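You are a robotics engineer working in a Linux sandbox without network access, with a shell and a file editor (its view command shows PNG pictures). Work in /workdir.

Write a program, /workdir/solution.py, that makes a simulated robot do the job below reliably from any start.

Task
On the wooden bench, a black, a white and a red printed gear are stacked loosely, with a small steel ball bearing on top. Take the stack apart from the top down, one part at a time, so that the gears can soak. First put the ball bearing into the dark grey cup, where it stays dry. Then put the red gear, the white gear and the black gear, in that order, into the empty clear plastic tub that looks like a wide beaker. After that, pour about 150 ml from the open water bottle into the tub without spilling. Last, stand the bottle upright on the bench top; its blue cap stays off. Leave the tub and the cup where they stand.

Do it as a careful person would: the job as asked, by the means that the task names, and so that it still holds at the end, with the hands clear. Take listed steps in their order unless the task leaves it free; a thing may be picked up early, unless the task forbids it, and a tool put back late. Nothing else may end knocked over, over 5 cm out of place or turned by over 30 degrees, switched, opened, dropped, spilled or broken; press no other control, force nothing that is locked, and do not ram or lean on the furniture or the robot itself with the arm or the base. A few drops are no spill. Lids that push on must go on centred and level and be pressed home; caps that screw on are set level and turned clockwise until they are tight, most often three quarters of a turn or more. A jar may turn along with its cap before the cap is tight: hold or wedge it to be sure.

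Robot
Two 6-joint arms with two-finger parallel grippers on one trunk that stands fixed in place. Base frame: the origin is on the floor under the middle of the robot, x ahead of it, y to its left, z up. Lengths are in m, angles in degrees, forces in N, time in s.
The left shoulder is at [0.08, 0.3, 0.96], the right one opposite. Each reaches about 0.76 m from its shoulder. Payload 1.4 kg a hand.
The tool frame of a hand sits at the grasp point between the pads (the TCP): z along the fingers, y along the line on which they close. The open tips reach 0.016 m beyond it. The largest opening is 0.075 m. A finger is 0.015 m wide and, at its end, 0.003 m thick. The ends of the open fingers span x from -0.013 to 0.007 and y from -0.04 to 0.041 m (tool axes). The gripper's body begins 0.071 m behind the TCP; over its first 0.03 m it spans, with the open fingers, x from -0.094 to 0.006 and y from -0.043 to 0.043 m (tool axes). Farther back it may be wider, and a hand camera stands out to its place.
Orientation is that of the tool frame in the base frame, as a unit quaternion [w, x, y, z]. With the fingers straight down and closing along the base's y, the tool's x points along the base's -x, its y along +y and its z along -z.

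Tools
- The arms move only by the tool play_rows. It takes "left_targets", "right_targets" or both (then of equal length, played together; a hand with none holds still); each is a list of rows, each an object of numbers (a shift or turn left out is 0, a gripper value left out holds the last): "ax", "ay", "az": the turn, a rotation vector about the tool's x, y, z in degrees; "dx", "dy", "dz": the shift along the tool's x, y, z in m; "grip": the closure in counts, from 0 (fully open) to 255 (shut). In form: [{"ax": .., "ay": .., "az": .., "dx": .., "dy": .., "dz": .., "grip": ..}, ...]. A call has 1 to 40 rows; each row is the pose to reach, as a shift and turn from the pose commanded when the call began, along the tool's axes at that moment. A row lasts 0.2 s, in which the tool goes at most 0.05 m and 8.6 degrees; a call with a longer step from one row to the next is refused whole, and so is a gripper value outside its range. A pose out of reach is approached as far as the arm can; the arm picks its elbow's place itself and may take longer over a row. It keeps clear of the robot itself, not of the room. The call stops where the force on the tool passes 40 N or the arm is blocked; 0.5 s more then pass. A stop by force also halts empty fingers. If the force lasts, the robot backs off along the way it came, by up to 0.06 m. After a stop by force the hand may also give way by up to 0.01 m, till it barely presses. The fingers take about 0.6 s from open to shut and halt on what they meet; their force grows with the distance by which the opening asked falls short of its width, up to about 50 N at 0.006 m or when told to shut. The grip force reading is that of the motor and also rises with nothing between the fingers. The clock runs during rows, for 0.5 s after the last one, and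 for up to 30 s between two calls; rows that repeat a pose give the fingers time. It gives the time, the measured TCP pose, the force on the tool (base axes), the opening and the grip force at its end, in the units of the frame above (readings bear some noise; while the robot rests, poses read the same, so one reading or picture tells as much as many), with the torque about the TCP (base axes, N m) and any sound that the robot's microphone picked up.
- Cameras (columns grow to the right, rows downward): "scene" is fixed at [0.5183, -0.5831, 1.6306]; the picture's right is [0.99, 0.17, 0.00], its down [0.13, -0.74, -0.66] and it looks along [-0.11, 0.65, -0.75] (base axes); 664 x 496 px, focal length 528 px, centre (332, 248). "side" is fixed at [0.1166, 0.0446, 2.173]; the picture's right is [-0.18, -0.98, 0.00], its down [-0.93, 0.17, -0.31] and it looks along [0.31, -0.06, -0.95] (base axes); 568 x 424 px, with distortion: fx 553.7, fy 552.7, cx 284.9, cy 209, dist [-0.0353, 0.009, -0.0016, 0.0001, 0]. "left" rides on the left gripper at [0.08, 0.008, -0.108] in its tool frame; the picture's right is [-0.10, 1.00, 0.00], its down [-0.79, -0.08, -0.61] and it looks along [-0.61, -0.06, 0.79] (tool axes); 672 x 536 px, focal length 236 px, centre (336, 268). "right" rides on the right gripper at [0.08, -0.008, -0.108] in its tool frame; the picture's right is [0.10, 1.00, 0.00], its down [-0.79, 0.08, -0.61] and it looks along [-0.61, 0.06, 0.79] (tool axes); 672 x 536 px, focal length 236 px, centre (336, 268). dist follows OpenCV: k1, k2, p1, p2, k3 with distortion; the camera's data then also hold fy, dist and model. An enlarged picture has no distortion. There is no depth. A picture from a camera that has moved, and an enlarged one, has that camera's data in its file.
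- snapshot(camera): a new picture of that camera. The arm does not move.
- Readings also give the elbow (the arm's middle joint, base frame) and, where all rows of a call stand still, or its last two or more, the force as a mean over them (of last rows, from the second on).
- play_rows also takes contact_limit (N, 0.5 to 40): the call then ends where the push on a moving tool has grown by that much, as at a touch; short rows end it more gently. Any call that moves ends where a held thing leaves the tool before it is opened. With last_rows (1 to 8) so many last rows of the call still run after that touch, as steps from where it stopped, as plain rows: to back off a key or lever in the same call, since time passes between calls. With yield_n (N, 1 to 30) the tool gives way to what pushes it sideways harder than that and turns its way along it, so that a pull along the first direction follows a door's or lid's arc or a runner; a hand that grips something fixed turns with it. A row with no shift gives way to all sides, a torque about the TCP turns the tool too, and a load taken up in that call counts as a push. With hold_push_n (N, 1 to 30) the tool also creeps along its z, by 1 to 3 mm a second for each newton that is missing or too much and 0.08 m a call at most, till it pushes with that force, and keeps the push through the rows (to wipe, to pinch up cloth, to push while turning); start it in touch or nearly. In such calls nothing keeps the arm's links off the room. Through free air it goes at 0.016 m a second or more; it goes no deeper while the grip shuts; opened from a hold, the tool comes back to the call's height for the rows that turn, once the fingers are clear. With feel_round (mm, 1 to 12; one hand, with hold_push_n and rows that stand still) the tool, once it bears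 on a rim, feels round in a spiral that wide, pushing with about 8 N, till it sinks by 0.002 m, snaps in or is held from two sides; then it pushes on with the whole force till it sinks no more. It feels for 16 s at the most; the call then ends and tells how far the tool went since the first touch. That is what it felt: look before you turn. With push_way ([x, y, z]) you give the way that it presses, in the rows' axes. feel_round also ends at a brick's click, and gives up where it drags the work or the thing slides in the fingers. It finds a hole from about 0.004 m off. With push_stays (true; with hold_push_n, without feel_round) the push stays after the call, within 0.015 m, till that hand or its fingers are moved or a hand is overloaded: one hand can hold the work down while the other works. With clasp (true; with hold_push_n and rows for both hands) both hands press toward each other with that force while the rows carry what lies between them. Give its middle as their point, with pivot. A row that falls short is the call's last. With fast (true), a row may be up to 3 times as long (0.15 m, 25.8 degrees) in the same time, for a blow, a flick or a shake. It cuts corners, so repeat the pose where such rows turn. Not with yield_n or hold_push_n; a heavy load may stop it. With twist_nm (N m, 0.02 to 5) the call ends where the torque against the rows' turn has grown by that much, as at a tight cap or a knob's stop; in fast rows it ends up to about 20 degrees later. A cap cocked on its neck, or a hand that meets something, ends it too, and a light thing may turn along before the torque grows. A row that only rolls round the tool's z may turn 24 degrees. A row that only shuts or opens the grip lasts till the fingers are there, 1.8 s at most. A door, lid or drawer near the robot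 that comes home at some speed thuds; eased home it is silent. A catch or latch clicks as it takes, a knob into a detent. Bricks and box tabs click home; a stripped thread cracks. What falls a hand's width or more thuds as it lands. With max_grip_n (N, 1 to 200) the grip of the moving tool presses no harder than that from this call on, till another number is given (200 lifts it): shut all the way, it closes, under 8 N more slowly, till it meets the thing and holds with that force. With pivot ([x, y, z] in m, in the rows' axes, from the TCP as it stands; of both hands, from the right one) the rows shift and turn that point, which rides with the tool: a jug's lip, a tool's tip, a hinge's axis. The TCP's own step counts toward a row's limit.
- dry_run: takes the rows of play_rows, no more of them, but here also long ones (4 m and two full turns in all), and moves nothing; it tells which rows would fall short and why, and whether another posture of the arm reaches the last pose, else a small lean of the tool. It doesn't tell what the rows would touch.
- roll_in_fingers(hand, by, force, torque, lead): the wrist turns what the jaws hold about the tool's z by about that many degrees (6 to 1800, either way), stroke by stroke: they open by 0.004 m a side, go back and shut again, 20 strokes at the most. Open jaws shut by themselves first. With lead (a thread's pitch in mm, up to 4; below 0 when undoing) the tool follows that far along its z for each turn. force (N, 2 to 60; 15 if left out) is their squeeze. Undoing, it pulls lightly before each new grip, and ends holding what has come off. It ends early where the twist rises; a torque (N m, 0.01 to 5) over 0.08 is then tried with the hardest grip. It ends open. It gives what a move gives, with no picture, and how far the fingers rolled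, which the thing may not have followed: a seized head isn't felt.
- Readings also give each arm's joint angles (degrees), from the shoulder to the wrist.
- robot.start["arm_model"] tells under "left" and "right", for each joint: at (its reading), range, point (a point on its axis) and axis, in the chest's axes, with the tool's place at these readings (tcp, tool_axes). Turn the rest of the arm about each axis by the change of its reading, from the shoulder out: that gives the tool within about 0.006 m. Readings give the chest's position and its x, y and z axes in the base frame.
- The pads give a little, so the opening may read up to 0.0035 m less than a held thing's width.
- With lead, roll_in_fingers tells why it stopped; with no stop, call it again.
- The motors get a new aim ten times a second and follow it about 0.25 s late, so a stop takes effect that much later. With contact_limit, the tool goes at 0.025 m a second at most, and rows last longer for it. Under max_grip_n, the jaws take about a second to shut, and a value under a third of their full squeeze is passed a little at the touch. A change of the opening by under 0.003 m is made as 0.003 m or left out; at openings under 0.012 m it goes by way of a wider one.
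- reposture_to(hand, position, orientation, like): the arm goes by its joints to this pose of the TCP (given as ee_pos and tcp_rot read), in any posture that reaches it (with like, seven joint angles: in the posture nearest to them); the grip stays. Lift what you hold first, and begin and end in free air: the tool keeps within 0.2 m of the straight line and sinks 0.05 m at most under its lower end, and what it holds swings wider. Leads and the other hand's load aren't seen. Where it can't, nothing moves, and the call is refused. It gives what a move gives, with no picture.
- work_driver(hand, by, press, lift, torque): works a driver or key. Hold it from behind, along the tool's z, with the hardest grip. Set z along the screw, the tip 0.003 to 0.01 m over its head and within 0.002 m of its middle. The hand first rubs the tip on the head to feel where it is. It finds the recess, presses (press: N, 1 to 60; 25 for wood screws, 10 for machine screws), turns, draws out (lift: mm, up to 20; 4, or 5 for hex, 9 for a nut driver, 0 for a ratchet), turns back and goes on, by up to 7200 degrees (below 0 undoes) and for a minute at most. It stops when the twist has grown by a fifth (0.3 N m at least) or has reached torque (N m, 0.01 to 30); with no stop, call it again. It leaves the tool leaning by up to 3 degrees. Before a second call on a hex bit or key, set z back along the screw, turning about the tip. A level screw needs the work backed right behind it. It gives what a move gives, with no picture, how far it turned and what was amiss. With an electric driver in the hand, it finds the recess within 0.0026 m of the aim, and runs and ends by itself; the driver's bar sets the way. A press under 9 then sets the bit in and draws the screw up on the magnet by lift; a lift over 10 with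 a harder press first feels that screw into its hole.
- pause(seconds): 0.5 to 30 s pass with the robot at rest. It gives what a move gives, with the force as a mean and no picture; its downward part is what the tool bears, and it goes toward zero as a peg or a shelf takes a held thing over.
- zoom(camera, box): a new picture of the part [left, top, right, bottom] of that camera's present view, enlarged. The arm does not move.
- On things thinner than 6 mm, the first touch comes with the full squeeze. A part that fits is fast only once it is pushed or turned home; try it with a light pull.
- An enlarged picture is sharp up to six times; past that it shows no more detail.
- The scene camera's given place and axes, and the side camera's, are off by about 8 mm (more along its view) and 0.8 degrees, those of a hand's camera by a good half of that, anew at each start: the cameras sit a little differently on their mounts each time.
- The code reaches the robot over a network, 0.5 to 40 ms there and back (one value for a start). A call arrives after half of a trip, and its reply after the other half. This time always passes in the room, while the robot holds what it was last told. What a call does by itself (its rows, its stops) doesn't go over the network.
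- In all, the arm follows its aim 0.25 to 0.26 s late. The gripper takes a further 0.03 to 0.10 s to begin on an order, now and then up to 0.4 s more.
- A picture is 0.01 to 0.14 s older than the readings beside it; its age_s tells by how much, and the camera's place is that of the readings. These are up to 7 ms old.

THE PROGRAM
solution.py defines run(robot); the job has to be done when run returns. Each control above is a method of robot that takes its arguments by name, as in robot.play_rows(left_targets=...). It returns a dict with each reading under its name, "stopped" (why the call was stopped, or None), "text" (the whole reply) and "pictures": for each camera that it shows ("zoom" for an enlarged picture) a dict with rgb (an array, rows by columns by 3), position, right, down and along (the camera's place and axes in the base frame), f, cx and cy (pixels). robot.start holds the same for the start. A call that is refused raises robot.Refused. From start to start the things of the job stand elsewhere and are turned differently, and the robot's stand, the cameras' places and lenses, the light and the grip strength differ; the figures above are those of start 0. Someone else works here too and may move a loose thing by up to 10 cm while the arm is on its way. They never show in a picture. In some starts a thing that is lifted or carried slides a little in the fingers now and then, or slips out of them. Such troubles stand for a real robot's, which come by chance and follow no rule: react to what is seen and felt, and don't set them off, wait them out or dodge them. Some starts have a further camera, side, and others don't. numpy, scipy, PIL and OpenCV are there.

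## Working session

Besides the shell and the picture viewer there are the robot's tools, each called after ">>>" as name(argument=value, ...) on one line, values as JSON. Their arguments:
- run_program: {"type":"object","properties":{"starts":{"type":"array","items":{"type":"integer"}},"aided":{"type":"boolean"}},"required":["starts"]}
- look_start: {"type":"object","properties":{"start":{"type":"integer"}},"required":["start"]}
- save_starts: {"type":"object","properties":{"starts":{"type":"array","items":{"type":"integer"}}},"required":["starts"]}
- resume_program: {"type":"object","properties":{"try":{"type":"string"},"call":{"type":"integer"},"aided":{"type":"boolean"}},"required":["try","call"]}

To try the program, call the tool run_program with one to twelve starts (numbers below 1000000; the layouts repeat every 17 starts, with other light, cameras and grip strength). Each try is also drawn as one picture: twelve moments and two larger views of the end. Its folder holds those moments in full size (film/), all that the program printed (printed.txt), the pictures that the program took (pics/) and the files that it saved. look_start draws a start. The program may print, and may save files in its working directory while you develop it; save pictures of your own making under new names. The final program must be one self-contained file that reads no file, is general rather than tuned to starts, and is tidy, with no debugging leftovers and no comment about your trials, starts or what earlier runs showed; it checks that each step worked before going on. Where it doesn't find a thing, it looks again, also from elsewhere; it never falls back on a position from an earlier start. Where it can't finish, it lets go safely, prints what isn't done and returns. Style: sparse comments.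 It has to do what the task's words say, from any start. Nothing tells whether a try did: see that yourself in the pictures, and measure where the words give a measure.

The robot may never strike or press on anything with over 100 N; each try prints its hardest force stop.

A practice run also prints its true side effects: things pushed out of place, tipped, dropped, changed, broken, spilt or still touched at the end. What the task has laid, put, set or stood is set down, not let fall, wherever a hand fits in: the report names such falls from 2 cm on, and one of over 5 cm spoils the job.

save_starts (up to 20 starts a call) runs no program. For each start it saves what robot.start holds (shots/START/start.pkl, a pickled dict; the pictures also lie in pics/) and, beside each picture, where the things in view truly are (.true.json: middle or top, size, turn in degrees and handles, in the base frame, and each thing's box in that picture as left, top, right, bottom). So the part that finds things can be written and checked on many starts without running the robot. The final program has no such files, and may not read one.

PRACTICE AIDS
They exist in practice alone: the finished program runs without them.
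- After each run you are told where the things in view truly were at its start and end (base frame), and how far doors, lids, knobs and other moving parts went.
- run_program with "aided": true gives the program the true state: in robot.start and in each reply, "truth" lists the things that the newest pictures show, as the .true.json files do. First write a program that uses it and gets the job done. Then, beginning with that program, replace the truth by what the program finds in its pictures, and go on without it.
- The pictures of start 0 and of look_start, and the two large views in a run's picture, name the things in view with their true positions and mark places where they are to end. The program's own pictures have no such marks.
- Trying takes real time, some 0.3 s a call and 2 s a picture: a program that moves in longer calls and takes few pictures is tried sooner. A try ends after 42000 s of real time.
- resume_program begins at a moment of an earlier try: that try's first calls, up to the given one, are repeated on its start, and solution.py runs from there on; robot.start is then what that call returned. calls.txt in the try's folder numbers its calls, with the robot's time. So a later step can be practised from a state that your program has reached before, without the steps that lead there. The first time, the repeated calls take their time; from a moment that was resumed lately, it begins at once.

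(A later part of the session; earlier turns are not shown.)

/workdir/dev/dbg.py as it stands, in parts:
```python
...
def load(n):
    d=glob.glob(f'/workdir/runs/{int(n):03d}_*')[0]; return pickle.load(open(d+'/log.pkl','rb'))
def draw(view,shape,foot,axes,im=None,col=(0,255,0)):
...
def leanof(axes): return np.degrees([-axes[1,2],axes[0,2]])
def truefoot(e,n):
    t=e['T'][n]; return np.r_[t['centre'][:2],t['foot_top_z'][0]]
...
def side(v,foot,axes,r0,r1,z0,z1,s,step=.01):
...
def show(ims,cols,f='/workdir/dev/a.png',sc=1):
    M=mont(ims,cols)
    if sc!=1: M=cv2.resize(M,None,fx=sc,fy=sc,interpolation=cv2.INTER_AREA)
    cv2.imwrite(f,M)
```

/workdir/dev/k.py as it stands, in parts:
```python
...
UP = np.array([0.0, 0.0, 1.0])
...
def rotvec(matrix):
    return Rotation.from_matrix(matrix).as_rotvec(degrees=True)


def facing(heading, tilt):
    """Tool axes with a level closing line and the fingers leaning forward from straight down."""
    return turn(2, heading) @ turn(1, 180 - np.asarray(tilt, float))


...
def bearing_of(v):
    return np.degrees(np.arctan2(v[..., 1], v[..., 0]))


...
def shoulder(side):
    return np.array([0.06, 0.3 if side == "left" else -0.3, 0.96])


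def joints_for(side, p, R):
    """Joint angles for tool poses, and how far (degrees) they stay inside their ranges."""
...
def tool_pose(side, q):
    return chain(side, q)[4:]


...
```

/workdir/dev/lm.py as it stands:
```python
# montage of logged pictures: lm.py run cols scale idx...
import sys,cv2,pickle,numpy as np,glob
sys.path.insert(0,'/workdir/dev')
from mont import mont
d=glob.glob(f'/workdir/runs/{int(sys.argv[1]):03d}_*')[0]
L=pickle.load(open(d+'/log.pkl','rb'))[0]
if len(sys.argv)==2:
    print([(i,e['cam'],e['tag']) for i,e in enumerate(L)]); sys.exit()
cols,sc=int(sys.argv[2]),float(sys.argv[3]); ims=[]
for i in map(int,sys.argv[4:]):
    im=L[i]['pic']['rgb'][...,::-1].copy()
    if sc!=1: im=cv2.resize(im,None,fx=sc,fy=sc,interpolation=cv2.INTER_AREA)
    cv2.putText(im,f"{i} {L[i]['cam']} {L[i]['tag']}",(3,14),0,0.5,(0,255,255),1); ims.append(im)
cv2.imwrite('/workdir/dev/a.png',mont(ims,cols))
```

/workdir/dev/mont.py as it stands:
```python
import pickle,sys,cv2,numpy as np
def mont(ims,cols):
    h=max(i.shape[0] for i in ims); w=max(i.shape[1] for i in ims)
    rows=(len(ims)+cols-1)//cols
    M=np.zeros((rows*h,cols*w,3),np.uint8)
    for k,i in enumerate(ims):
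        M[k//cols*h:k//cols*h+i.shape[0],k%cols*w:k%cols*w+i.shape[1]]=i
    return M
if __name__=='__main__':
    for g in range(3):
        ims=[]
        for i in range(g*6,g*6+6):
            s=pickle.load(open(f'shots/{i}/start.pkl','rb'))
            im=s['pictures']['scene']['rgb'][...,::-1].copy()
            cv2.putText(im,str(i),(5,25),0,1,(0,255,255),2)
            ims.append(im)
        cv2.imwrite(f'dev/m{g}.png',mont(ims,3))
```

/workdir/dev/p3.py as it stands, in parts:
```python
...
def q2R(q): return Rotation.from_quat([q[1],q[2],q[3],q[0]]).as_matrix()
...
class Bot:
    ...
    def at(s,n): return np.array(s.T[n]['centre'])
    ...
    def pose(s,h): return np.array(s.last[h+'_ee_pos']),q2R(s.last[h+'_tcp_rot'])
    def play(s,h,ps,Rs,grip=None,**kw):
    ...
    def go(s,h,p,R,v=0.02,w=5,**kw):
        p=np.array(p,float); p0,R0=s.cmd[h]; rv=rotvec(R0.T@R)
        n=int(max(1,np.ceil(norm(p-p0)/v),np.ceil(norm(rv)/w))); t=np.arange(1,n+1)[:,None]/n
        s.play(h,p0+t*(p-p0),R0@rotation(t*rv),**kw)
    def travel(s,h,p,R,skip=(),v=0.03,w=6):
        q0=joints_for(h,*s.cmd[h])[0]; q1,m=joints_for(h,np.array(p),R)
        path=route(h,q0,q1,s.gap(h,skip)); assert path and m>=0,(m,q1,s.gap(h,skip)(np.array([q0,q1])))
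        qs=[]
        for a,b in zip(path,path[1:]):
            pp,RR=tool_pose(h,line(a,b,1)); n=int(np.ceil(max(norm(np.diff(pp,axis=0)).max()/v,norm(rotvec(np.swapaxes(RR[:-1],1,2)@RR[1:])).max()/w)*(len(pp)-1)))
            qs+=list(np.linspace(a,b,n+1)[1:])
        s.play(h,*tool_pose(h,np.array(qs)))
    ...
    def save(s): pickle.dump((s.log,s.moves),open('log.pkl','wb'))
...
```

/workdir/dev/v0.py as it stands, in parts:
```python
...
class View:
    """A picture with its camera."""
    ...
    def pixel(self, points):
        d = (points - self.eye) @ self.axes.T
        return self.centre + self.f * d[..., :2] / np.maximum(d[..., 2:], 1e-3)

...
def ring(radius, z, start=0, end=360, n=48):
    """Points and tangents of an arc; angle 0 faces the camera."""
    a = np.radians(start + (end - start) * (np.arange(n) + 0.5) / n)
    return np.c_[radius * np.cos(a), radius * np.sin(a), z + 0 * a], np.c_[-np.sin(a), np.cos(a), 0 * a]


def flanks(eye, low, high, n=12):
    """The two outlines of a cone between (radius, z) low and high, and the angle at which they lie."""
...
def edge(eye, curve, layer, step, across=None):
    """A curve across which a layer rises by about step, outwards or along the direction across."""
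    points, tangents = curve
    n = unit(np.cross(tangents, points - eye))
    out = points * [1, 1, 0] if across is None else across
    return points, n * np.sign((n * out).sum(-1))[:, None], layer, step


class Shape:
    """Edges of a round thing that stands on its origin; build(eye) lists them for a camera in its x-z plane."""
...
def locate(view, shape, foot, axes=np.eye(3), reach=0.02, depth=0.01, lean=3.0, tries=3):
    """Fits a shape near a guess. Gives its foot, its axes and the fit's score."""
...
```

View /workdir/dev/a.png

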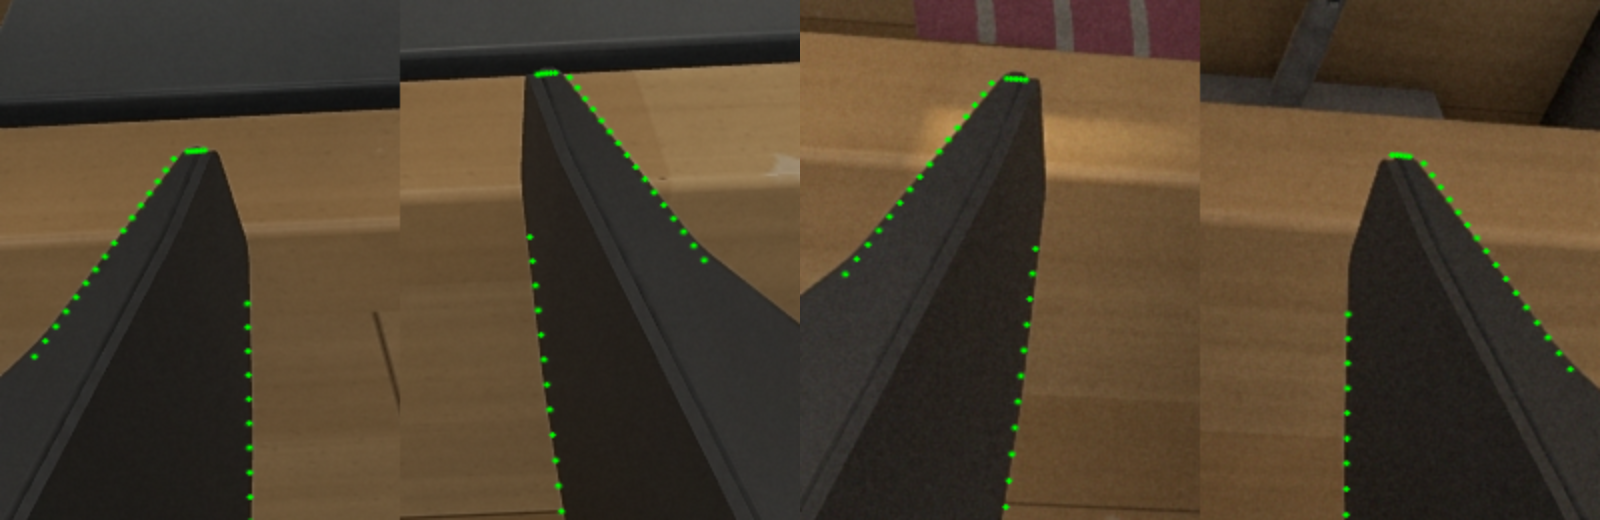

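```bash
cd /workdir
cat > dev/p5r.py <<'E'
def run(robot):
    b=Bot(robot)
    try: job(b)
    finally: b.save()
def job(b):
    h='left'; S=b.at('ball bearing')
    p,R=b.cmd[h]; b.go(h,p+[0,0,0.08],R)
    R=facing(bearing_of(S-shoulder(h)),45); p=S+UP*.07; b.travel(h,p,R)
    q=joints_for(h,p,R)[0]; print(q)
    for d in [1,1,1,.3,.3,-.3,-.3,-.3,-.3,-.3,-.3,-.3,-1,-1,0,.3,.3,.6,.6,.6,0,-3,0,3,0]:
        q=q+d*np.array([1,-1,1,1,1,1]); b.play(h,*tool_pose(h,q[None]))
    r=b.r.pause(seconds=3); b.moves.append((h,*b.cmd[h],{k:v for k,v in r.items() if k not in('pictures','truth','text')}))
E
cat dev/k.py dev/p3.py dev/p5r.py > solution.py; cat > dev/fr.py <<'E'
for f in('k','p3','v0','dbg'): exec(open(f'/workdir/dev/{f}.py').read())
for n in sys.argv[1:]:
    L,M=load(n); prev={}
    for h,p,R,r in M[1:]:
        qc=joints_for(h,p,R)[0]; qr=joints_for(h,np.array(r[h+'_ee_pos']),q2R(r[h+'_tcp_rot']))[0]
        a,b=prev.get(h,(qc,qr)); prev[h]=qc,qr
        print('%.1f'%(qc-a)[0],'dread',(qr-b).round(1),'ahead',(qc-qr).round(1))
E
```

```text
(no output)
```

>>> run_program(starts=[3,7], aided=true)

```text
start 3: the program ran to its end; ended at 27 s after 28 calls; force stops 0; side effects: none; picture: runs/007_start3/film.png
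truly, at the start (base frame, m): ball bearing middle [0.54, 0.07, 0.907], turned -90.0 degrees; grey bead cup middle [0.58, 0.168, 0.888], turned 17.0 degrees; red printed gear middle [0.54, 0.07, 0.894], turned -90.0 degrees; clear soak tub middle [0.472, -0.036, 0.888], turned 179.0 degrees; white printed gear middle [0.54, 0.07, 0.874], turned -90.0 degrees; black printed gear middle [0.54, 0.07, 0.857], turned -90.0 degrees; distilled water bottle middle [0.534, -0.18, 0.944], turned -135.0 degrees; finishing bench top top [0.68, 0.21, 0.85], turned -90.0 degrees; lid middle [0.6, -0.28, 0.858], turned -90.0 degrees; support scrap middle [0.695, 0.223, 0.86], turned -97.0 degrees; grey printed cover plate middle [0.73, -0.295, 0.86], turned 0.0 degrees; sponge middle [0.73, 0.34, 0.866]; yellow scrap tray middle [0.725, 0.215, 0.87], turned 0.0 degrees; support scrap middle [0.725, 0.215, 0.86], turned -88.0 degrees; pliers middle [0.718, -0.452, 0.858], turned -82.0 degrees; sanding block middle [0.74, -0.19, 0.865], turned -5.0 degrees
truly, at the end (base frame, m): ball bearing middle [0.54, 0.07, 0.907], turned -90.0 degrees; grey bead cup middle [0.58, 0.168, 0.888], turned 17.0 degrees; red printed gear middle [0.54, 0.07, 0.894], turned -90.0 degrees; clear soak tub middle [0.472, -0.036, 0.888], turned 179.0 degrees; white printed gear middle [0.54, 0.07, 0.874], turned -90.0 degrees; black printed gear middle [0.54, 0.07, 0.857], turned -90.0 degrees; distilled water bottle middle [0.534, -0.18, 0.944], turned -135.0 degrees; finishing bench top top [0.68, 0.21, 0.85], turned -90.0 degrees; lid middle [0.6, -0.28, 0.858], turned -90.0 degrees; white printed block middle [0.72, 0.08, 0.857], turned -90.0 degrees; green printed block middle [0.715, 0.0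, 0.857], turned -90.0 degrees; support scrap middle [0.695, 0.223, 0.86], turned -97.0 degrees; yellow scrap tray middle [0.725, 0.215, 0.87], turned 0.0 degrees; support scrap middle [0.725, 0.215, 0.86], turned -88.0 degrees; support scrap middle [0.755, 0.207, 0.86], turned -79.0 degrees; grey printed block middle [0.725, -0.08, 0.857], turned -90.0 degrees
[-25.6022  27.4691  79.9751  27.5557   0.       0.    ]

start 7: the program ran to its end; ended at 27 s after 28 calls; force stops 0; side effects: none; picture: runs/007_start7/film.png
truly, at the start (base frame, m): ball bearing middle [0.54, 0.07, 0.907], turned -90.0 degrees; grey bead cup middle [0.531, 0.166, 0.888], turned 168.0 degrees; red printed gear middle [0.54, 0.07, 0.894], turned -90.0 degrees; clear soak tub middle [0.484, -0.174, 0.888], turned 68.0 degrees; white printed gear middle [0.54, 0.07, 0.874], turned -90.0 degrees; black printed gear middle [0.54, 0.07, 0.857], turned -90.0 degrees; distilled water bottle middle [0.634, -0.096, 0.944], turned 115.0 degrees; finishing bench top top [0.68, 0.21, 0.85], turned -90.0 degrees; lid middle [0.6, -0.28, 0.858], turned -90.0 degrees; support scrap middle [0.695, 0.223, 0.86], turned -97.0 degrees; grey printed cover plate middle [0.73, -0.295, 0.86], turned 0.0 degrees; sponge middle [0.73, 0.34, 0.866]; yellow scrap tray middle [0.725, 0.215, 0.87], turned 0.0 degrees; support scrap middle [0.725, 0.215, 0.86], turned -88.0 degrees; pliers middle [0.718, -0.452, 0.858], turned -82.0 degrees; sanding block middle [0.74, -0.19, 0.865], turned -5.0 degrees
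truly, at the end (base frame, m): ball bearing middle [0.54, 0.07, 0.907], turned -90.0 degrees; grey bead cup middle [0.531, 0.166, 0.888], turned 168.0 degrees; red printed gear middle [0.54, 0.07, 0.894], turned -90.0 degrees; clear soak tub middle [0.484, -0.174, 0.888], turned 68.0 degrees; white printed gear middle [0.54, 0.07, 0.874], turned -90.0 degrees; black printed gear middle [0.54, 0.07, 0.857], turned -90.0 degrees; distilled water bottle middle [0.634, -0.096, 0.944], turned 115.0 degrees; finishing bench top top [0.68, 0.21, 0.85], turned -90.0 degrees; lid middle [0.6, -0.28, 0.858], turned -90.0 degrees; brass insert of the white block middle [0.72, 0.08, 0.866], slid to 0.0 (shut 0.0, open 0.006); white printed block middle [0.72, 0.08, 0.857], turned -90.0 degrees; green printed block middle [0.715, 0.0, 0.857], turned -90.0 degrees; support scrap middle [0.695, 0.223, 0.86], turned -97.0 degrees; yellow scrap tray middle [0.725, 0.215, 0.87], turned 0.0 degrees; support scrap middle [0.725, 0.215, 0.86], turned -88.0 degrees; support scrap middle [0.755, 0.207, 0.86], turned -79.0 degrees
truly, parts that move: brass insert of the white block slides from 0 (shut) to 6 (open) mm: 0 at the start, 0 to 0 on the way, 0 at the end
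[-25.6022  27.4691  79.9751  27.5557   0.       0.    ]
```

```bash
cd /workdir; python3 dev/fr.py 7 8
```

```text
0.0 dread [0. 0. 0. 0. 0. 0.] ahead [-0.2  1.4 -0.8 -0.1 -0.   0.2]
1.0 dread [ 0.6 -0.   0.5  0.5  1.   1.3] ahead [ 0.2  0.5 -0.3  0.3 -0.  -0.1]
1.0 dread [ 1.2 -0.   0.5  1.   1.   0.7] ahead [ 0.  -0.5  0.2  0.3 -0.1  0.2]
1.0 dread [ 1.  -0.5  0.8  1.   0.6  1.3] ahead [ 0.  -1.   0.4  0.3  0.3 -0.1]
0.3 dread [ 0.1 -0.6  0.9  0.   0.1  0.1] ahead [ 0.2 -0.7 -0.2  0.6  0.5  0.2]
0.3 dread [ 0.4 -0.2  0.1  0.2  0.7  0.2] ahead [ 0.1 -0.7 -0.   0.7  0.1  0.3]
-0.3 dread [-0.2  0.1 -0.1  0.2 -0.2  0. ] ahead [-0.1 -0.5 -0.2  0.3 -0.1 -0. ]
-0.3 dread [-0.1  0.   0.1 -0.1  0.2  0.1] ahead [-0.3 -0.2 -0.6  0.1 -0.6 -0.4]
-0.3 dread [-0.2  0.  -0.3 -0.4 -0.6 -0.5] ahead [-0.3  0.1 -0.5  0.2 -0.3 -0.2]
-0.3 dread [-0.3 -0.  -0.4  0.  -0.2 -0.3] ahead [-0.3  0.4 -0.4 -0.1 -0.4 -0.3]
-0.3 dread [-0.3  0.1 -0.3 -0.6 -0.4 -0.3] ahead [-0.3  0.6 -0.4  0.1 -0.3 -0.2]
-0.3 dread [-0.2  0.1 -0.2 -0.  -0.1 -0. ] ahead [-0.4  0.7 -0.6 -0.1 -0.5 -0.5]
-0.3 dread [-0.5  0.5 -0.2 -0.3 -0.4 -0.6] ahead [-0.2  0.5 -0.7 -0.2 -0.4 -0.2]
-1.0 dread [-1.   0.9 -1.  -0.9 -1.1 -0.9] ahead [-0.2  0.6 -0.6 -0.2 -0.3 -0.3]
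-1.0 dread [-0.9  0.8 -0.5 -1.1 -0.6 -1.1] ahead [-0.3  0.8 -1.1 -0.2 -0.7 -0.3]
0.0 dread [-0.  0. -0.  0. -0. -0.] ahead [-0.3  0.8 -1.  -0.2 -0.7 -0.3]
0.3 dread [ 0.2 -0.1  0.1 -0.3  0.2  0.1] ahead [-0.2  0.6 -0.8  0.4 -0.6 -0.1]
0.3 dread [-0.   0.1 -0.2  0.3 -0.2  0.1] ahead [ 0.1  0.2 -0.3  0.4 -0.1  0.2]
0.6 dread [ 0.4 -0.1  0.4  0.8  0.3  0.6] ahead [ 0.3 -0.3 -0.1  0.3  0.2  0.2]
0.6 dread [ 0.8 -0.5  1.1  0.8  0.8  0.7] ahead [ 0.1 -0.5 -0.6  0.1  0.1  0. ]
0.6 dread [ 0.5 -0.8  0.6  0.1  0.4  0.4] ahead [ 0.2 -0.2 -0.6  0.6  0.2  0.3]
0.0 dread [ 0. -0.  0. -0.  0.  0.] ahead [ 0.2 -0.2 -0.6  0.7  0.2  0.2]
-3.0 dread [-2.4  1.3 -2.1 -2.  -2.2 -2.2] ahead [-0.4  1.5 -1.6 -0.3 -0.6 -0.5]
0.0 dread [-0.2  0.1  0.1 -0.8 -0.5 -0.2] ahead [-0.2  1.4 -1.7  0.5 -0.1 -0.3]
3.0 dread [ 2.8 -1.5  2.9  2.3  2.9  2.7] ahead [-0.  -0.  -1.6  1.2 -0.   0. ]
0.0 dread [ 0. -0.  0. -0.  0.  0.] ahead [-0.  -0.  -1.6  1.2 -0.   0. ]
0.0 dread [ 0.  -0.   0.1 -0.   0.   0. ] ahead [-0.   0.  -1.7  1.2 -0.  -0. ]Traceback (most recent call last):
  File "/workdir/dev/fr.py", line 3, in <module>
    L,M=load(n); prev={}
        ~~~~^^^
  File "<string>", line 5, in load
IndexError: list index out of range
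```

```bash
cd /workdir; ls runs; python3 - <<'E'
s=open('dev/dbg.py').read()
s=s.replace("""    d=glob.glob(f'/workdir/runs/{int(n):03d}_*')[0]; return""","""    a=str(n).split(':'); d=glob.glob(f'/workdir/runs/{int(a[0]):03d}_start'+(a[1] if len(a)>1 else '*'))[0]; return""")
open('dev/dbg.py','w').write(s)
s=open('dev/lm.py').read()
s=s.replace("""d=glob.glob(f'/workdir/runs/{int(sys.argv[1]):03d}_*')[0]""","""a=sys.argv[1].split(':'); d=glob.glob(f'/workdir/runs/{int(a[0]):03d}_start'+(a[1] if len(a)>1 else '*'))[0]""")
open('dev/lm.py','w').write(s)
E
python3 dev/fr.py 7:7 | cut -c1-100| awk 'NR<=5||NR>=13'; python3 - <<'E'
for f in('k','p3','v0','dbg'): exec(open(f'/workdir/dev/{f}.py').read())
L,M=load('7:3')
for h,p,R,r in M[14:]:
    print(((p-r[h+'_ee_pos'])*1000).round(1),rotvec(R@q2R(r[h+'_tcp_rot']).T).round(1),r['left_joint angles'],r['left_ft_force'],r['clock'])
E
```

```text
002_start11
003_start11
004_start16
005_start2
006_start15
007_start3
007_start7
0.0 dread [0. 0. 0. 0. 0. 0.] ahead [ 0.1  0.6  1.  -1.   0.   0.6]
1.0 dread [ 0.5 -0.   1.4  0.2  0.7  1.3] ahead [ 0.6 -0.4  0.6 -0.2  0.3  0.4]
1.0 dread [ 1.3 -0.5  1.5  0.6  1.   0.9] ahead [ 0.3 -0.9  0.1  0.2  0.4  0.4]
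1.0 dread [ 1.  -1.3  1.1  0.3  0.7  0.8] ahead [ 0.3 -0.6 -0.   0.9  0.6  0.6]
0.3 dread [0.4 0.  0.1 0.5 0.7 0.3] ahead [ 0.2 -0.9  0.2  0.7  0.2  0.6]
-0.3 dread [-0.2  0.5 -0.4 -0.2 -0.  -0.1] ahead [-0.3  0.5 -0.2 -0.4 -0.4 -0.4]
-1.0 dread [-1.1  0.7 -0.1 -1.4 -0.9 -1. ] ahead [-0.2  0.8 -1.1  0.1 -0.5 -0.4]
-1.0 dread [-1.1  1.  -1.4 -0.7 -1.3 -1.4] ahead [-0.1  0.8 -0.7 -0.2 -0.2 -0. ]
0.0 dread [-0.  -0.1  0.2 -0.2 -0.   0. ] ahead [-0.1  0.9 -0.9 -0.  -0.2 -0. ]
0.3 dread [ 0.1  0.1 -0.1  0.   0.1  0.1] ahead [ 0.1  0.5 -0.5  0.2  0.   0.2]
0.3 dread [ 0.2 -0.   0.1 -0.1  0.1  0. ] ahead [ 0.2  0.3 -0.3  0.6  0.3  0.5]
0.6 dread [ 0.5 -0.   0.4  0.7  0.4  0.6] ahead [ 0.4 -0.3 -0.1  0.5  0.5  0.5]
0.6 dread [ 0.8 -0.2  0.4  0.7  0.7  0.5] ahead [ 0.2 -0.7  0.1  0.4  0.3  0.6]
0.6 dread [ 0.5 -0.5  0.6  0.3  0.5  0.6] ahead [ 0.3 -0.8  0.1  0.8  0.4  0.5]
0.0 dread [ 0.  -0.1  0.3 -0.1  0.1  0.1] ahead [ 0.3 -0.7 -0.2  0.9  0.3  0.4]
-3.0 dread [-2.6  1.8 -3.3 -1.5 -2.5 -2.2] ahead [-0.1  0.5  0.1 -0.6 -0.1 -0.4]
0.0 dread [-0.   0.1 -0.2  0.1 -0.1 -0.1] ahead [-0.1  0.4  0.2 -0.6 -0.1 -0.2]
3.0 dread [ 2.5 -1.5  3.2  1.8  2.5  2.3] ahead [ 0.4 -1.1  0.1  0.5  0.4  0.4]
0.0 dread [ 0.  -0.2  0.2 -0.  -0.  -0.1] ahead [ 0.4 -0.9 -0.1  0.6  0.4  0.5]
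0.0 dread [ 0.   0.  -0.1  0.1  0.  -0. ] ahead [ 0.4 -0.9 -0.   0.5  0.4  0.5]
[ 2.6 -2.5 -0.8] [-0.1 -0.2  0.3] [24.9, 26.3, 0.0, 81.1, 28.3, 89.1, -0.9] [-5.4, 4.0, -1.0] 14.2
[ 3.8 -3.1  0.4] [ 0.1 -0.5  0.4] [25.8, 27.2, 0.0, 80.5, 27.2, 89.7, 0.2] [-6.4, 3.8, -2.4] 15.0
[ 3.8 -3.   0.3] [ 0.1 -0.5  0.4] [25.8, 27.2, 0.0, 80.5, 27.2, 89.7, 0.1] [-4.8, 2.8, -0.9] 15.7
[ 1.7 -1.  -0.3] [ 0.4 -0.   0.3] [25.6, 27.1, 0.0, 80.5, 27.1, 89.6, 0.1] [2.5, -1.1, 1.1] 16.5
[ 0.5  1.6 -0.3] [0.3 0.2 0.1] [25.6, 27.1, 0.0, 80.5, 27.1, 89.9, 0.1] [0.5, -1.4, 1.0] 17.2
[0.4 2.3 3.1] [-0.1 -0.1  0. ] [25.2, 27.1, 0.0, 80.7, 28.1, 89.5, -0.6] [2.2, -2.0, 0.6] 17.9
[2.  0.1 7.8] [-0.4 -0.9  0.1] [24.4, 26.7, 0.0, 81.8, 28.8, 88.8, -1.3] [-3.2, 0.5, -2.2] 18.7
[0.6 1.4 4.7] [-0.1 -0.2 -0.1] [23.9, 25.8, 0.0, 82.5, 28.8, 88.4, -1.6] [4.2, -2.7, 3.0] 19.4
[0.6 1.3 4.8] [-0.1 -0.2 -0.1] [23.9, 25.8, 0.0, 82.5, 28.8, 88.4, -1.6] [5.5, -2.2, 1.4] 20.1
[ 5.4 -5.8 -2. ] [-0.2 -0.4  0.3] [26.3, 27.1, 0.0, 80.4, 26.7, 90.5, 0.5] [-6.6, 4.2, -1.5] 20.9
[ 3.8 -3.9 -2.4] [-0.   0.3  0.1] [26.5, 27.2, 0.0, 80.5, 26.1, 91.0, 0.8] [-1.4, 1.2, 1.0] 21.6
[ 1.9 -0.9  8.5] [-0.2 -0.4 -0. ] [23.7, 25.6, 0.0, 83.5, 28.2, 88.1, -1.9] [9.7, -4.6, 1.7] 22.4
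[ 1.9 -1.   8.5] [-0.2 -0.4 -0. ] [23.7, 25.6, 0.0, 83.5, 28.3, 88.1, -1.9] [5.8, -4.1, 0.0] 23.1
[ 2.  -1.2  8.5] [-0.2 -0.4 -0. ] [23.7, 25.5, 0.0, 83.6, 28.3, 88.1, -1.9] [4.6, -2.4, 0.1] 26.6
```

```bash
cd /workdir
cat > dev/t3.py <<'E'
for f in('k','p3','v0','dbg'): exec(open(f'/workdir/dev/{f}.py').read())
def bearing(eye,r1=.0088,r2=.0064):
    return [edge(eye,ring(r1,.007),'light',1),edge(eye,ring(r2,.007,n=32),'dark',1),edge(eye,ring(.011,.007,90,270,24),'warm',.5)]
ims=[]
e=load(6)[0][3]; v=View(e['pic']); f,A,s=locate(v,Shape(bearing,.007,.0012,.01),truefoot(e,'ball bearing'),reach=.025,lean=.5)
for z in(-.004,-.024,-.043):
    s=8000; x,y=np.meshgrid(np.arange(-.035,.035,1/s),np.arange(.035,-.035,-1/s)); P=np.stack([x,y,0*x+z],-1)@A.T+f
    im=cv2.remap(v.rgb[...,::-1],(v.pixel(P)-.5).astype(np.float32),None,cv2.INTER_CUBIC); im=(255*(im/255)**.6).astype(np.uint8)
    for r in(.016,.018,.022,.026,.03): cv2.circle(im,(280,280),int(r*s),(0,255,0),1,cv2.LINE_AA)
    ims.append(im)
e=load(6)[0][8]; v=View(e['pic'])
def stack(eye):
    out=[]
    for r,z0,z1,l,st in((.0297,0.001,.010,'warm',.5),(.0257,.016,.029,'pale',-.5),(.0217,.035,.049,'red',-.7),(.011,.0545,.061,'light',.0001)):
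        fl,a=flanks(eye,(r,z0),(r,z1)); 
        if st!=.0001: out.append(edge(eye,fl,l,st))
    out.append(edge(eye,ring(.011,.054,-60,60,24),'red',-.7,UP)); out.append(edge(eye,ring(.03,0,-60,60,24),'warm',-.5,UP))
    return out
f,A,s=locate(v,Shape(stack,.03,.002,.03),truefoot(e,'black printed gear'),reach=.02,lean=2); print(f,leanof(A),s,v.eye)
v.rgb=(255*(v.rgb/255)**.6).astype(np.uint8)
ims.append(side(v,f,A,-.036,.036,-.008,.066,7600,.005))
show(ims,4,sc=.85)
E
python3 dev/t3.py
```

```text
[0.5401 0.0076 0.8557] [-0.888  -1.7262] 0.26089036697381845 [0.381  0.1219 0.9232]
```

View /workdir/dev/a.png

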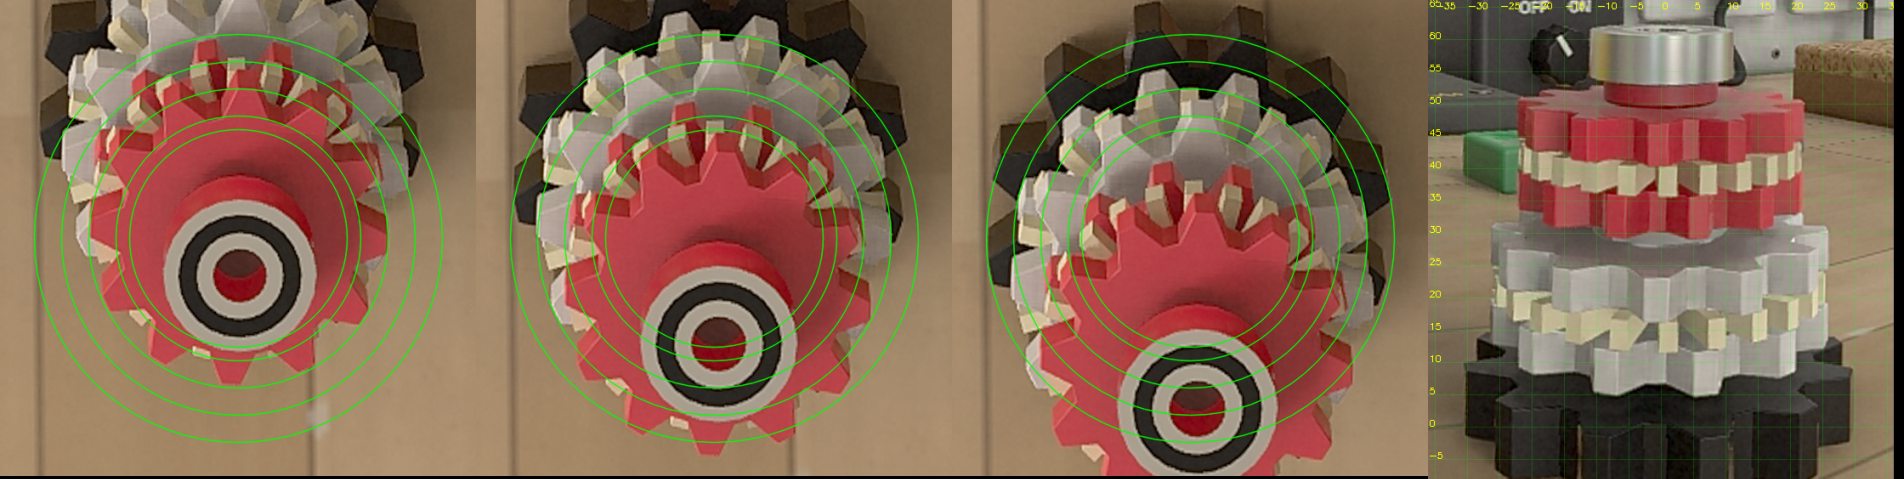

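```bash
cd /workdir; ls -la dev runs; cat dev/k.py
```

```text
dev:
total 10748
drwxr-xr-x 2 agent agent    4096 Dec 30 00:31 .
drwxr-xr-x 7 agent agent    4096 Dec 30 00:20 ..
-rw-r--r-- 1 agent agent 1357308 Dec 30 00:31 a.png
-rw-r--r-- 1 agent agent    2165 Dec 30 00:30 dbg.py
-rw-r--r-- 1 agent agent     374 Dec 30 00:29 fr.py
-rw-r--r-- 1 agent agent    1150 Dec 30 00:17 grid.py
-rw-r--r-- 1 agent agent    6942 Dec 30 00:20 k.py
-rw-r--r-- 1 agent agent     748 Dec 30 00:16 kin_check.py
-rw-r--r-- 1 agent agent     748 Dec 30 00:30 lm.py
-rw-r--r-- 1 agent agent     435 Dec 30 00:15 m.py
-rw-r--r-- 1 agent agent 3144841 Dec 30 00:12 m0.png
-rw-r--r-- 1 agent agent 3239404 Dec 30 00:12 m1.png
-rw-r--r-- 1 agent agent 3157714 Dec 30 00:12 m2.png
-rw-r--r-- 1 agent agent     671 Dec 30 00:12 mont.py
-rw-r--r-- 1 agent agent    1302 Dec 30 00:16 p2.py
-rw-r--r-- 1 agent agent    4916 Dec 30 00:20 p3.py
-rw-r--r-- 1 agent agent    1596 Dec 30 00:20 p3r.py
-rw-r--r-- 1 agent agent    1392 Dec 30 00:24 p4r.py
-rw-r--r-- 1 agent agent     556 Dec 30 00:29 p5r.py
-rw-r--r-- 1 agent agent    4064 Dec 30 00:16 p_base.py
-rw-r--r-- 1 agent agent    2251 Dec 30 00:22 pnp.py
-rw-r--r-- 1 agent agent     786 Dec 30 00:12 summ.py
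-rw-r--r-- 1 agent agent    1766 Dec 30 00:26 t1.py
-rw-r--r-- 1 agent agent    2101 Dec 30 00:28 t2.py
-rw-r--r-- 1 agent agent    1442 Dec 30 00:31 t3.py
-rw-r--r-- 1 agent agent    6415 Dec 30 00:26 v0.py

runs:
total 36
drwxr-xr-x 9 agent agent 4096 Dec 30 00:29 .
drwxr-xr-x 7 agent agent 4096 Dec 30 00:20 ..
drwxr-xr-x 4 agent agent 4096 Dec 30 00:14 002_start11
drwxr-xr-x 4 agent agent 4096 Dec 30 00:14 003_start11
drwxr-xr-x 4 agent agent 4096 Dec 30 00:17 004_start16
drwxr-xr-x 4 agent agent 4096 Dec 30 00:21 005_start2
drwxr-xr-x 4 agent agent 4096 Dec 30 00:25 006_start15
drwxr-xr-x 4 agent agent 4096 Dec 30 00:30 007_start3
drwxr-xr-x 4 agent agent 4096 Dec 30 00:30 007_start7
"""Take the gear stack apart, put the gears to soak and pour 150 ml of water on them."""
import cv2
import numpy as np
from scipy import ndimage
from scipy.optimize import least_squares
from scipy.spatial.transform import Rotation

BENCH = 0.85
UP = np.array([0.0, 0.0, 1.0])
OPEN = 0.075


# ---------------------------------------------------------------- geometry

def turn(axis, degrees):
    """Rotation matrices about the x, y or z axis."""
    a = np.radians(np.asarray(degrees, float))
    i, j = (axis + 1) % 3, (axis + 2) % 3
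    m = np.zeros(a.shape + (3, 3))
    m[..., axis, axis] = 1
    m[..., i, i] = m[..., j, j] = np.cos(a)
    m[..., j, i], m[..., i, j] = np.sin(a), -np.sin(a)
    return m


def rotation(vector):
    return Rotation.from_rotvec(vector, degrees=True).as_matrix()


def rotvec(matrix):
    return Rotation.from_matrix(matrix).as_rotvec(degrees=True)


def facing(heading, tilt):
    """Tool axes with a level closing line and the fingers leaning forward from straight down."""
    return turn(2, heading) @ turn(1, 180 - np.asarray(tilt, float))


def norm(v):
    return np.linalg.norm(v, axis=-1)


def unit(v):
    return v / np.maximum(norm(v), 1e-12)[..., None]


def bearing_of(v):
    return np.degrees(np.arctan2(v[..., 1], v[..., 0]))


def place(p, R, points):
    """Tool-frame points in the base frame, for one pose or many."""
    return p[..., None, :] + points @ np.swapaxes(R, -1, -2)


# ---------------------------------------------------------------- the arm's body

UPPER, FORE, FORE_BEND, WRIST = 0.264, 0.2522, 13.76, 0.074
WRIST_TO_TCP = np.array([0.044, 0.0, 0.1663])
LOW = np.array([-140.0, -84, 24, -85, -84, -114])
HIGH = np.array([140.0, 114, 170, 85, 84, 114])
TIP = np.array([0.0, 0.0, 0.016])

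FINGER_EDGE = np.array(
    [(6, z) for z in (16, 9, 2, -6, -14, -21, -28, -35, -42, -52, -66)]
    + [(-6, 16), (-13, 8), (-20, 0), (-26, -7), (-32, -14), (-38, -21), (-44, -28), (-51, -36),
       (-62, -43), (-78, -49), (-95, -52), (-95, -68), (-20, -30), (-20, -55), (-50, -60)]) / 1000
PALM = np.array(
    [(x, y, -76, 14) for x in (-84, -58, -30, -4) for y in (-34, 0, 34)]
    + [(-44, 0, z, 32) for z in (-105, -130, -155, -180)] + [(-83, 0, -97, 20)]
    + [(x, 0, -116, 12) for x in (0, 17, 34, 51, 68)] + [(87, 0, -116, 26)]) / 1000


def finger_points(opening):
    x, z = FINGER_EDGE.T
    thick = np.interp(z, [-0.055, -0.014, 0.016], [0.025, 0.0075, 0.003])
    return np.concatenate([np.c_[x, s * (opening / 2 + t), z] for s in (-1, 1) for t in (0 * thick, thick)])


def shoulder(side):
    return np.array([0.06, 0.3 if side == "left" else -0.3, 0.96])


def joints_for(side, p, R):
    """Joint angles for tool poses, and how far (degrees) they stay inside their ranges."""
    w = p - R @ WRIST_TO_TCP - shoulder(side)
    a1 = bearing_of(w)
    m = turn(2, -a1) @ R
    a5 = -np.degrees(np.arcsin(np.clip(m[..., 1, 2], -1, 1)))
    a6 = np.degrees(np.arctan2(m[..., 1, 0], m[..., 1, 1]))
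    pitch = (np.degrees(np.arctan2(m[..., 0, 2], m[..., 2, 2])) + 60) % 360 - 60
    x = norm(w[..., :2]) - 0.02 - WRIST * np.sin(np.radians(pitch))
    z = w[..., 2] - WRIST * np.cos(np.radians(pitch))
    c = (x * x + z * z - UPPER ** 2 - FORE ** 2) / (2 * UPPER * FORE)
    bend = np.arccos(np.clip(c, -1, 1))
    a2 = np.degrees(np.arctan2(x, z) - np.arctan2(FORE * np.sin(bend), UPPER + FORE * np.cos(bend)))
    a3 = np.degrees(bend) + FORE_BEND
    q = np.stack([a1, a2, a3, pitch - a2 - a3, a5, a6], -1)
    return q, np.minimum(q - LOW, HIGH - q).min(-1)


def chain(side, q):
    """Elbow, wrist joint, wrist centre, wrist axes and the tool's pose at these joint angles."""
    yaw = turn(2, q[..., 0])
    elbow = shoulder(side) + 0.02 * yaw[..., 0] + UPPER * (yaw @ turn(1, q[..., 1]))[..., 2]
    joint = elbow + FORE * (yaw @ turn(1, q[..., 1] + q[..., 2] - FORE_BEND))[..., 2]
    axes = yaw @ turn(1, q[..., 1:4].sum(-1))
    centre = joint + WRIST * axes[..., 2]
    R = axes @ turn(0, q[..., 4]) @ turn(2, q[..., 5])
    return elbow, joint, centre, axes, centre + R @ WRIST_TO_TCP, R


def tool_pose(side, q):
    return chain(side, q)[4:]


def arm_balls(side, q):
    """Centres and radii of balls that cover the arm up to the fingers' roots."""
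    elbow, joint, centre, axes, p, R = chain(side, q)
    links = [elbow + t * (joint - elbow) for t in (0.0, 0.3, 0.55, 0.8, 1.0)]
    links += [centre - d * axes[..., 0] for d in (0.055, 0.08)] + [(joint + centre) / 2 - 0.03 * axes[..., 0]]
    radii = np.r_[0.05, 0.045, 0.045, 0.045, 0.048, 0.038, 0.038, 0.04, PALM[:, 3]]
    return np.concatenate([np.stack(links, -2), place(p, R, PALM[:, :3])], -2), radii


def gap_to_posts(points, radii, posts):
    """Least distance from balls to upright cylinders (x, y, radius, top)."""
    gap = np.full(points.shape[:-2], 1.0)
    for x, y, r, top in posts:
        out = np.hypot(points[..., 0] - x, points[..., 1] - y) - r
        over = points[..., 2] - top
        d = np.where((out > 0) & (over > 0), np.hypot(out, over), np.maximum(out, over))
        gap = np.minimum(gap, (d - radii).min(-1))
    return gap


def line(q0, q1, step=2.0):
    n = int(np.ceil(np.abs(q1 - q0).max() / step)) + 1
    return np.linspace(q0, q1, max(n, 2))


def route(side, q0, q1, gap, need=0.02):
    """A short joint path with room around it; gap(q) gives the room at many postures."""
    rng = np.random.default_rng(0)
    ends = gap(np.array([q0, q1]))

    def cost(a, b):
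        q = line(a, b, 2.5)
        p = tool_pose(side, q)[0]
        floor = np.full(len(q), need)
        for end, room in zip((q0, q1), ends):
            floor = np.minimum(floor, room - 0.002 + 0.15 * norm(p - tool_pose(side, end)[0]))
        room = gap(q)
        if (room < floor).any():
            return np.inf
        length = norm(np.diff(p, axis=0)) + norm(np.diff(q, axis=0)) * 0.001
        return (length * (1 + (0.05 / np.maximum(room[1:], 0.008)) ** 2)).sum() + 0.03

    best, path = cost(q0, q1), [q0, q1]
    if gap(line(q0, q1)).min() > 0.05:
        return path
    for spread in (12.0, 25.0, 40.0):
        mix = np.clip(rng.uniform(-0.3, 1.3, (400, 1)), 0, 1)
        vias = q0 + mix * (q1 - q0) + rng.normal(size=(400, 6)) * spread * [0.7, 1, 1, 1, 0.5, 0.5]
        vias = np.clip(vias, LOW, HIGH)
        vias = vias[gap(vias) > need + 0.01][:70]
        there = np.array([cost(q0, v) for v in vias])
        back = np.array([cost(v, q1) for v in vias])
        for i in np.argsort(there)[:7]:
            for j in np.argsort(back)[:7]:
                if there[i] + back[j] < best:
                    total = there[i] + cost(vias[i], vias[j]) + back[j]
                    if total < best:
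                        best, path = total, [q0, vias[i], vias[j], q1]
        for v, total in zip(vias, there + back):
            if total < best:
                best, path = total, [q0, v, q1]
        if np.isfinite(best):
            return path
    return None
```

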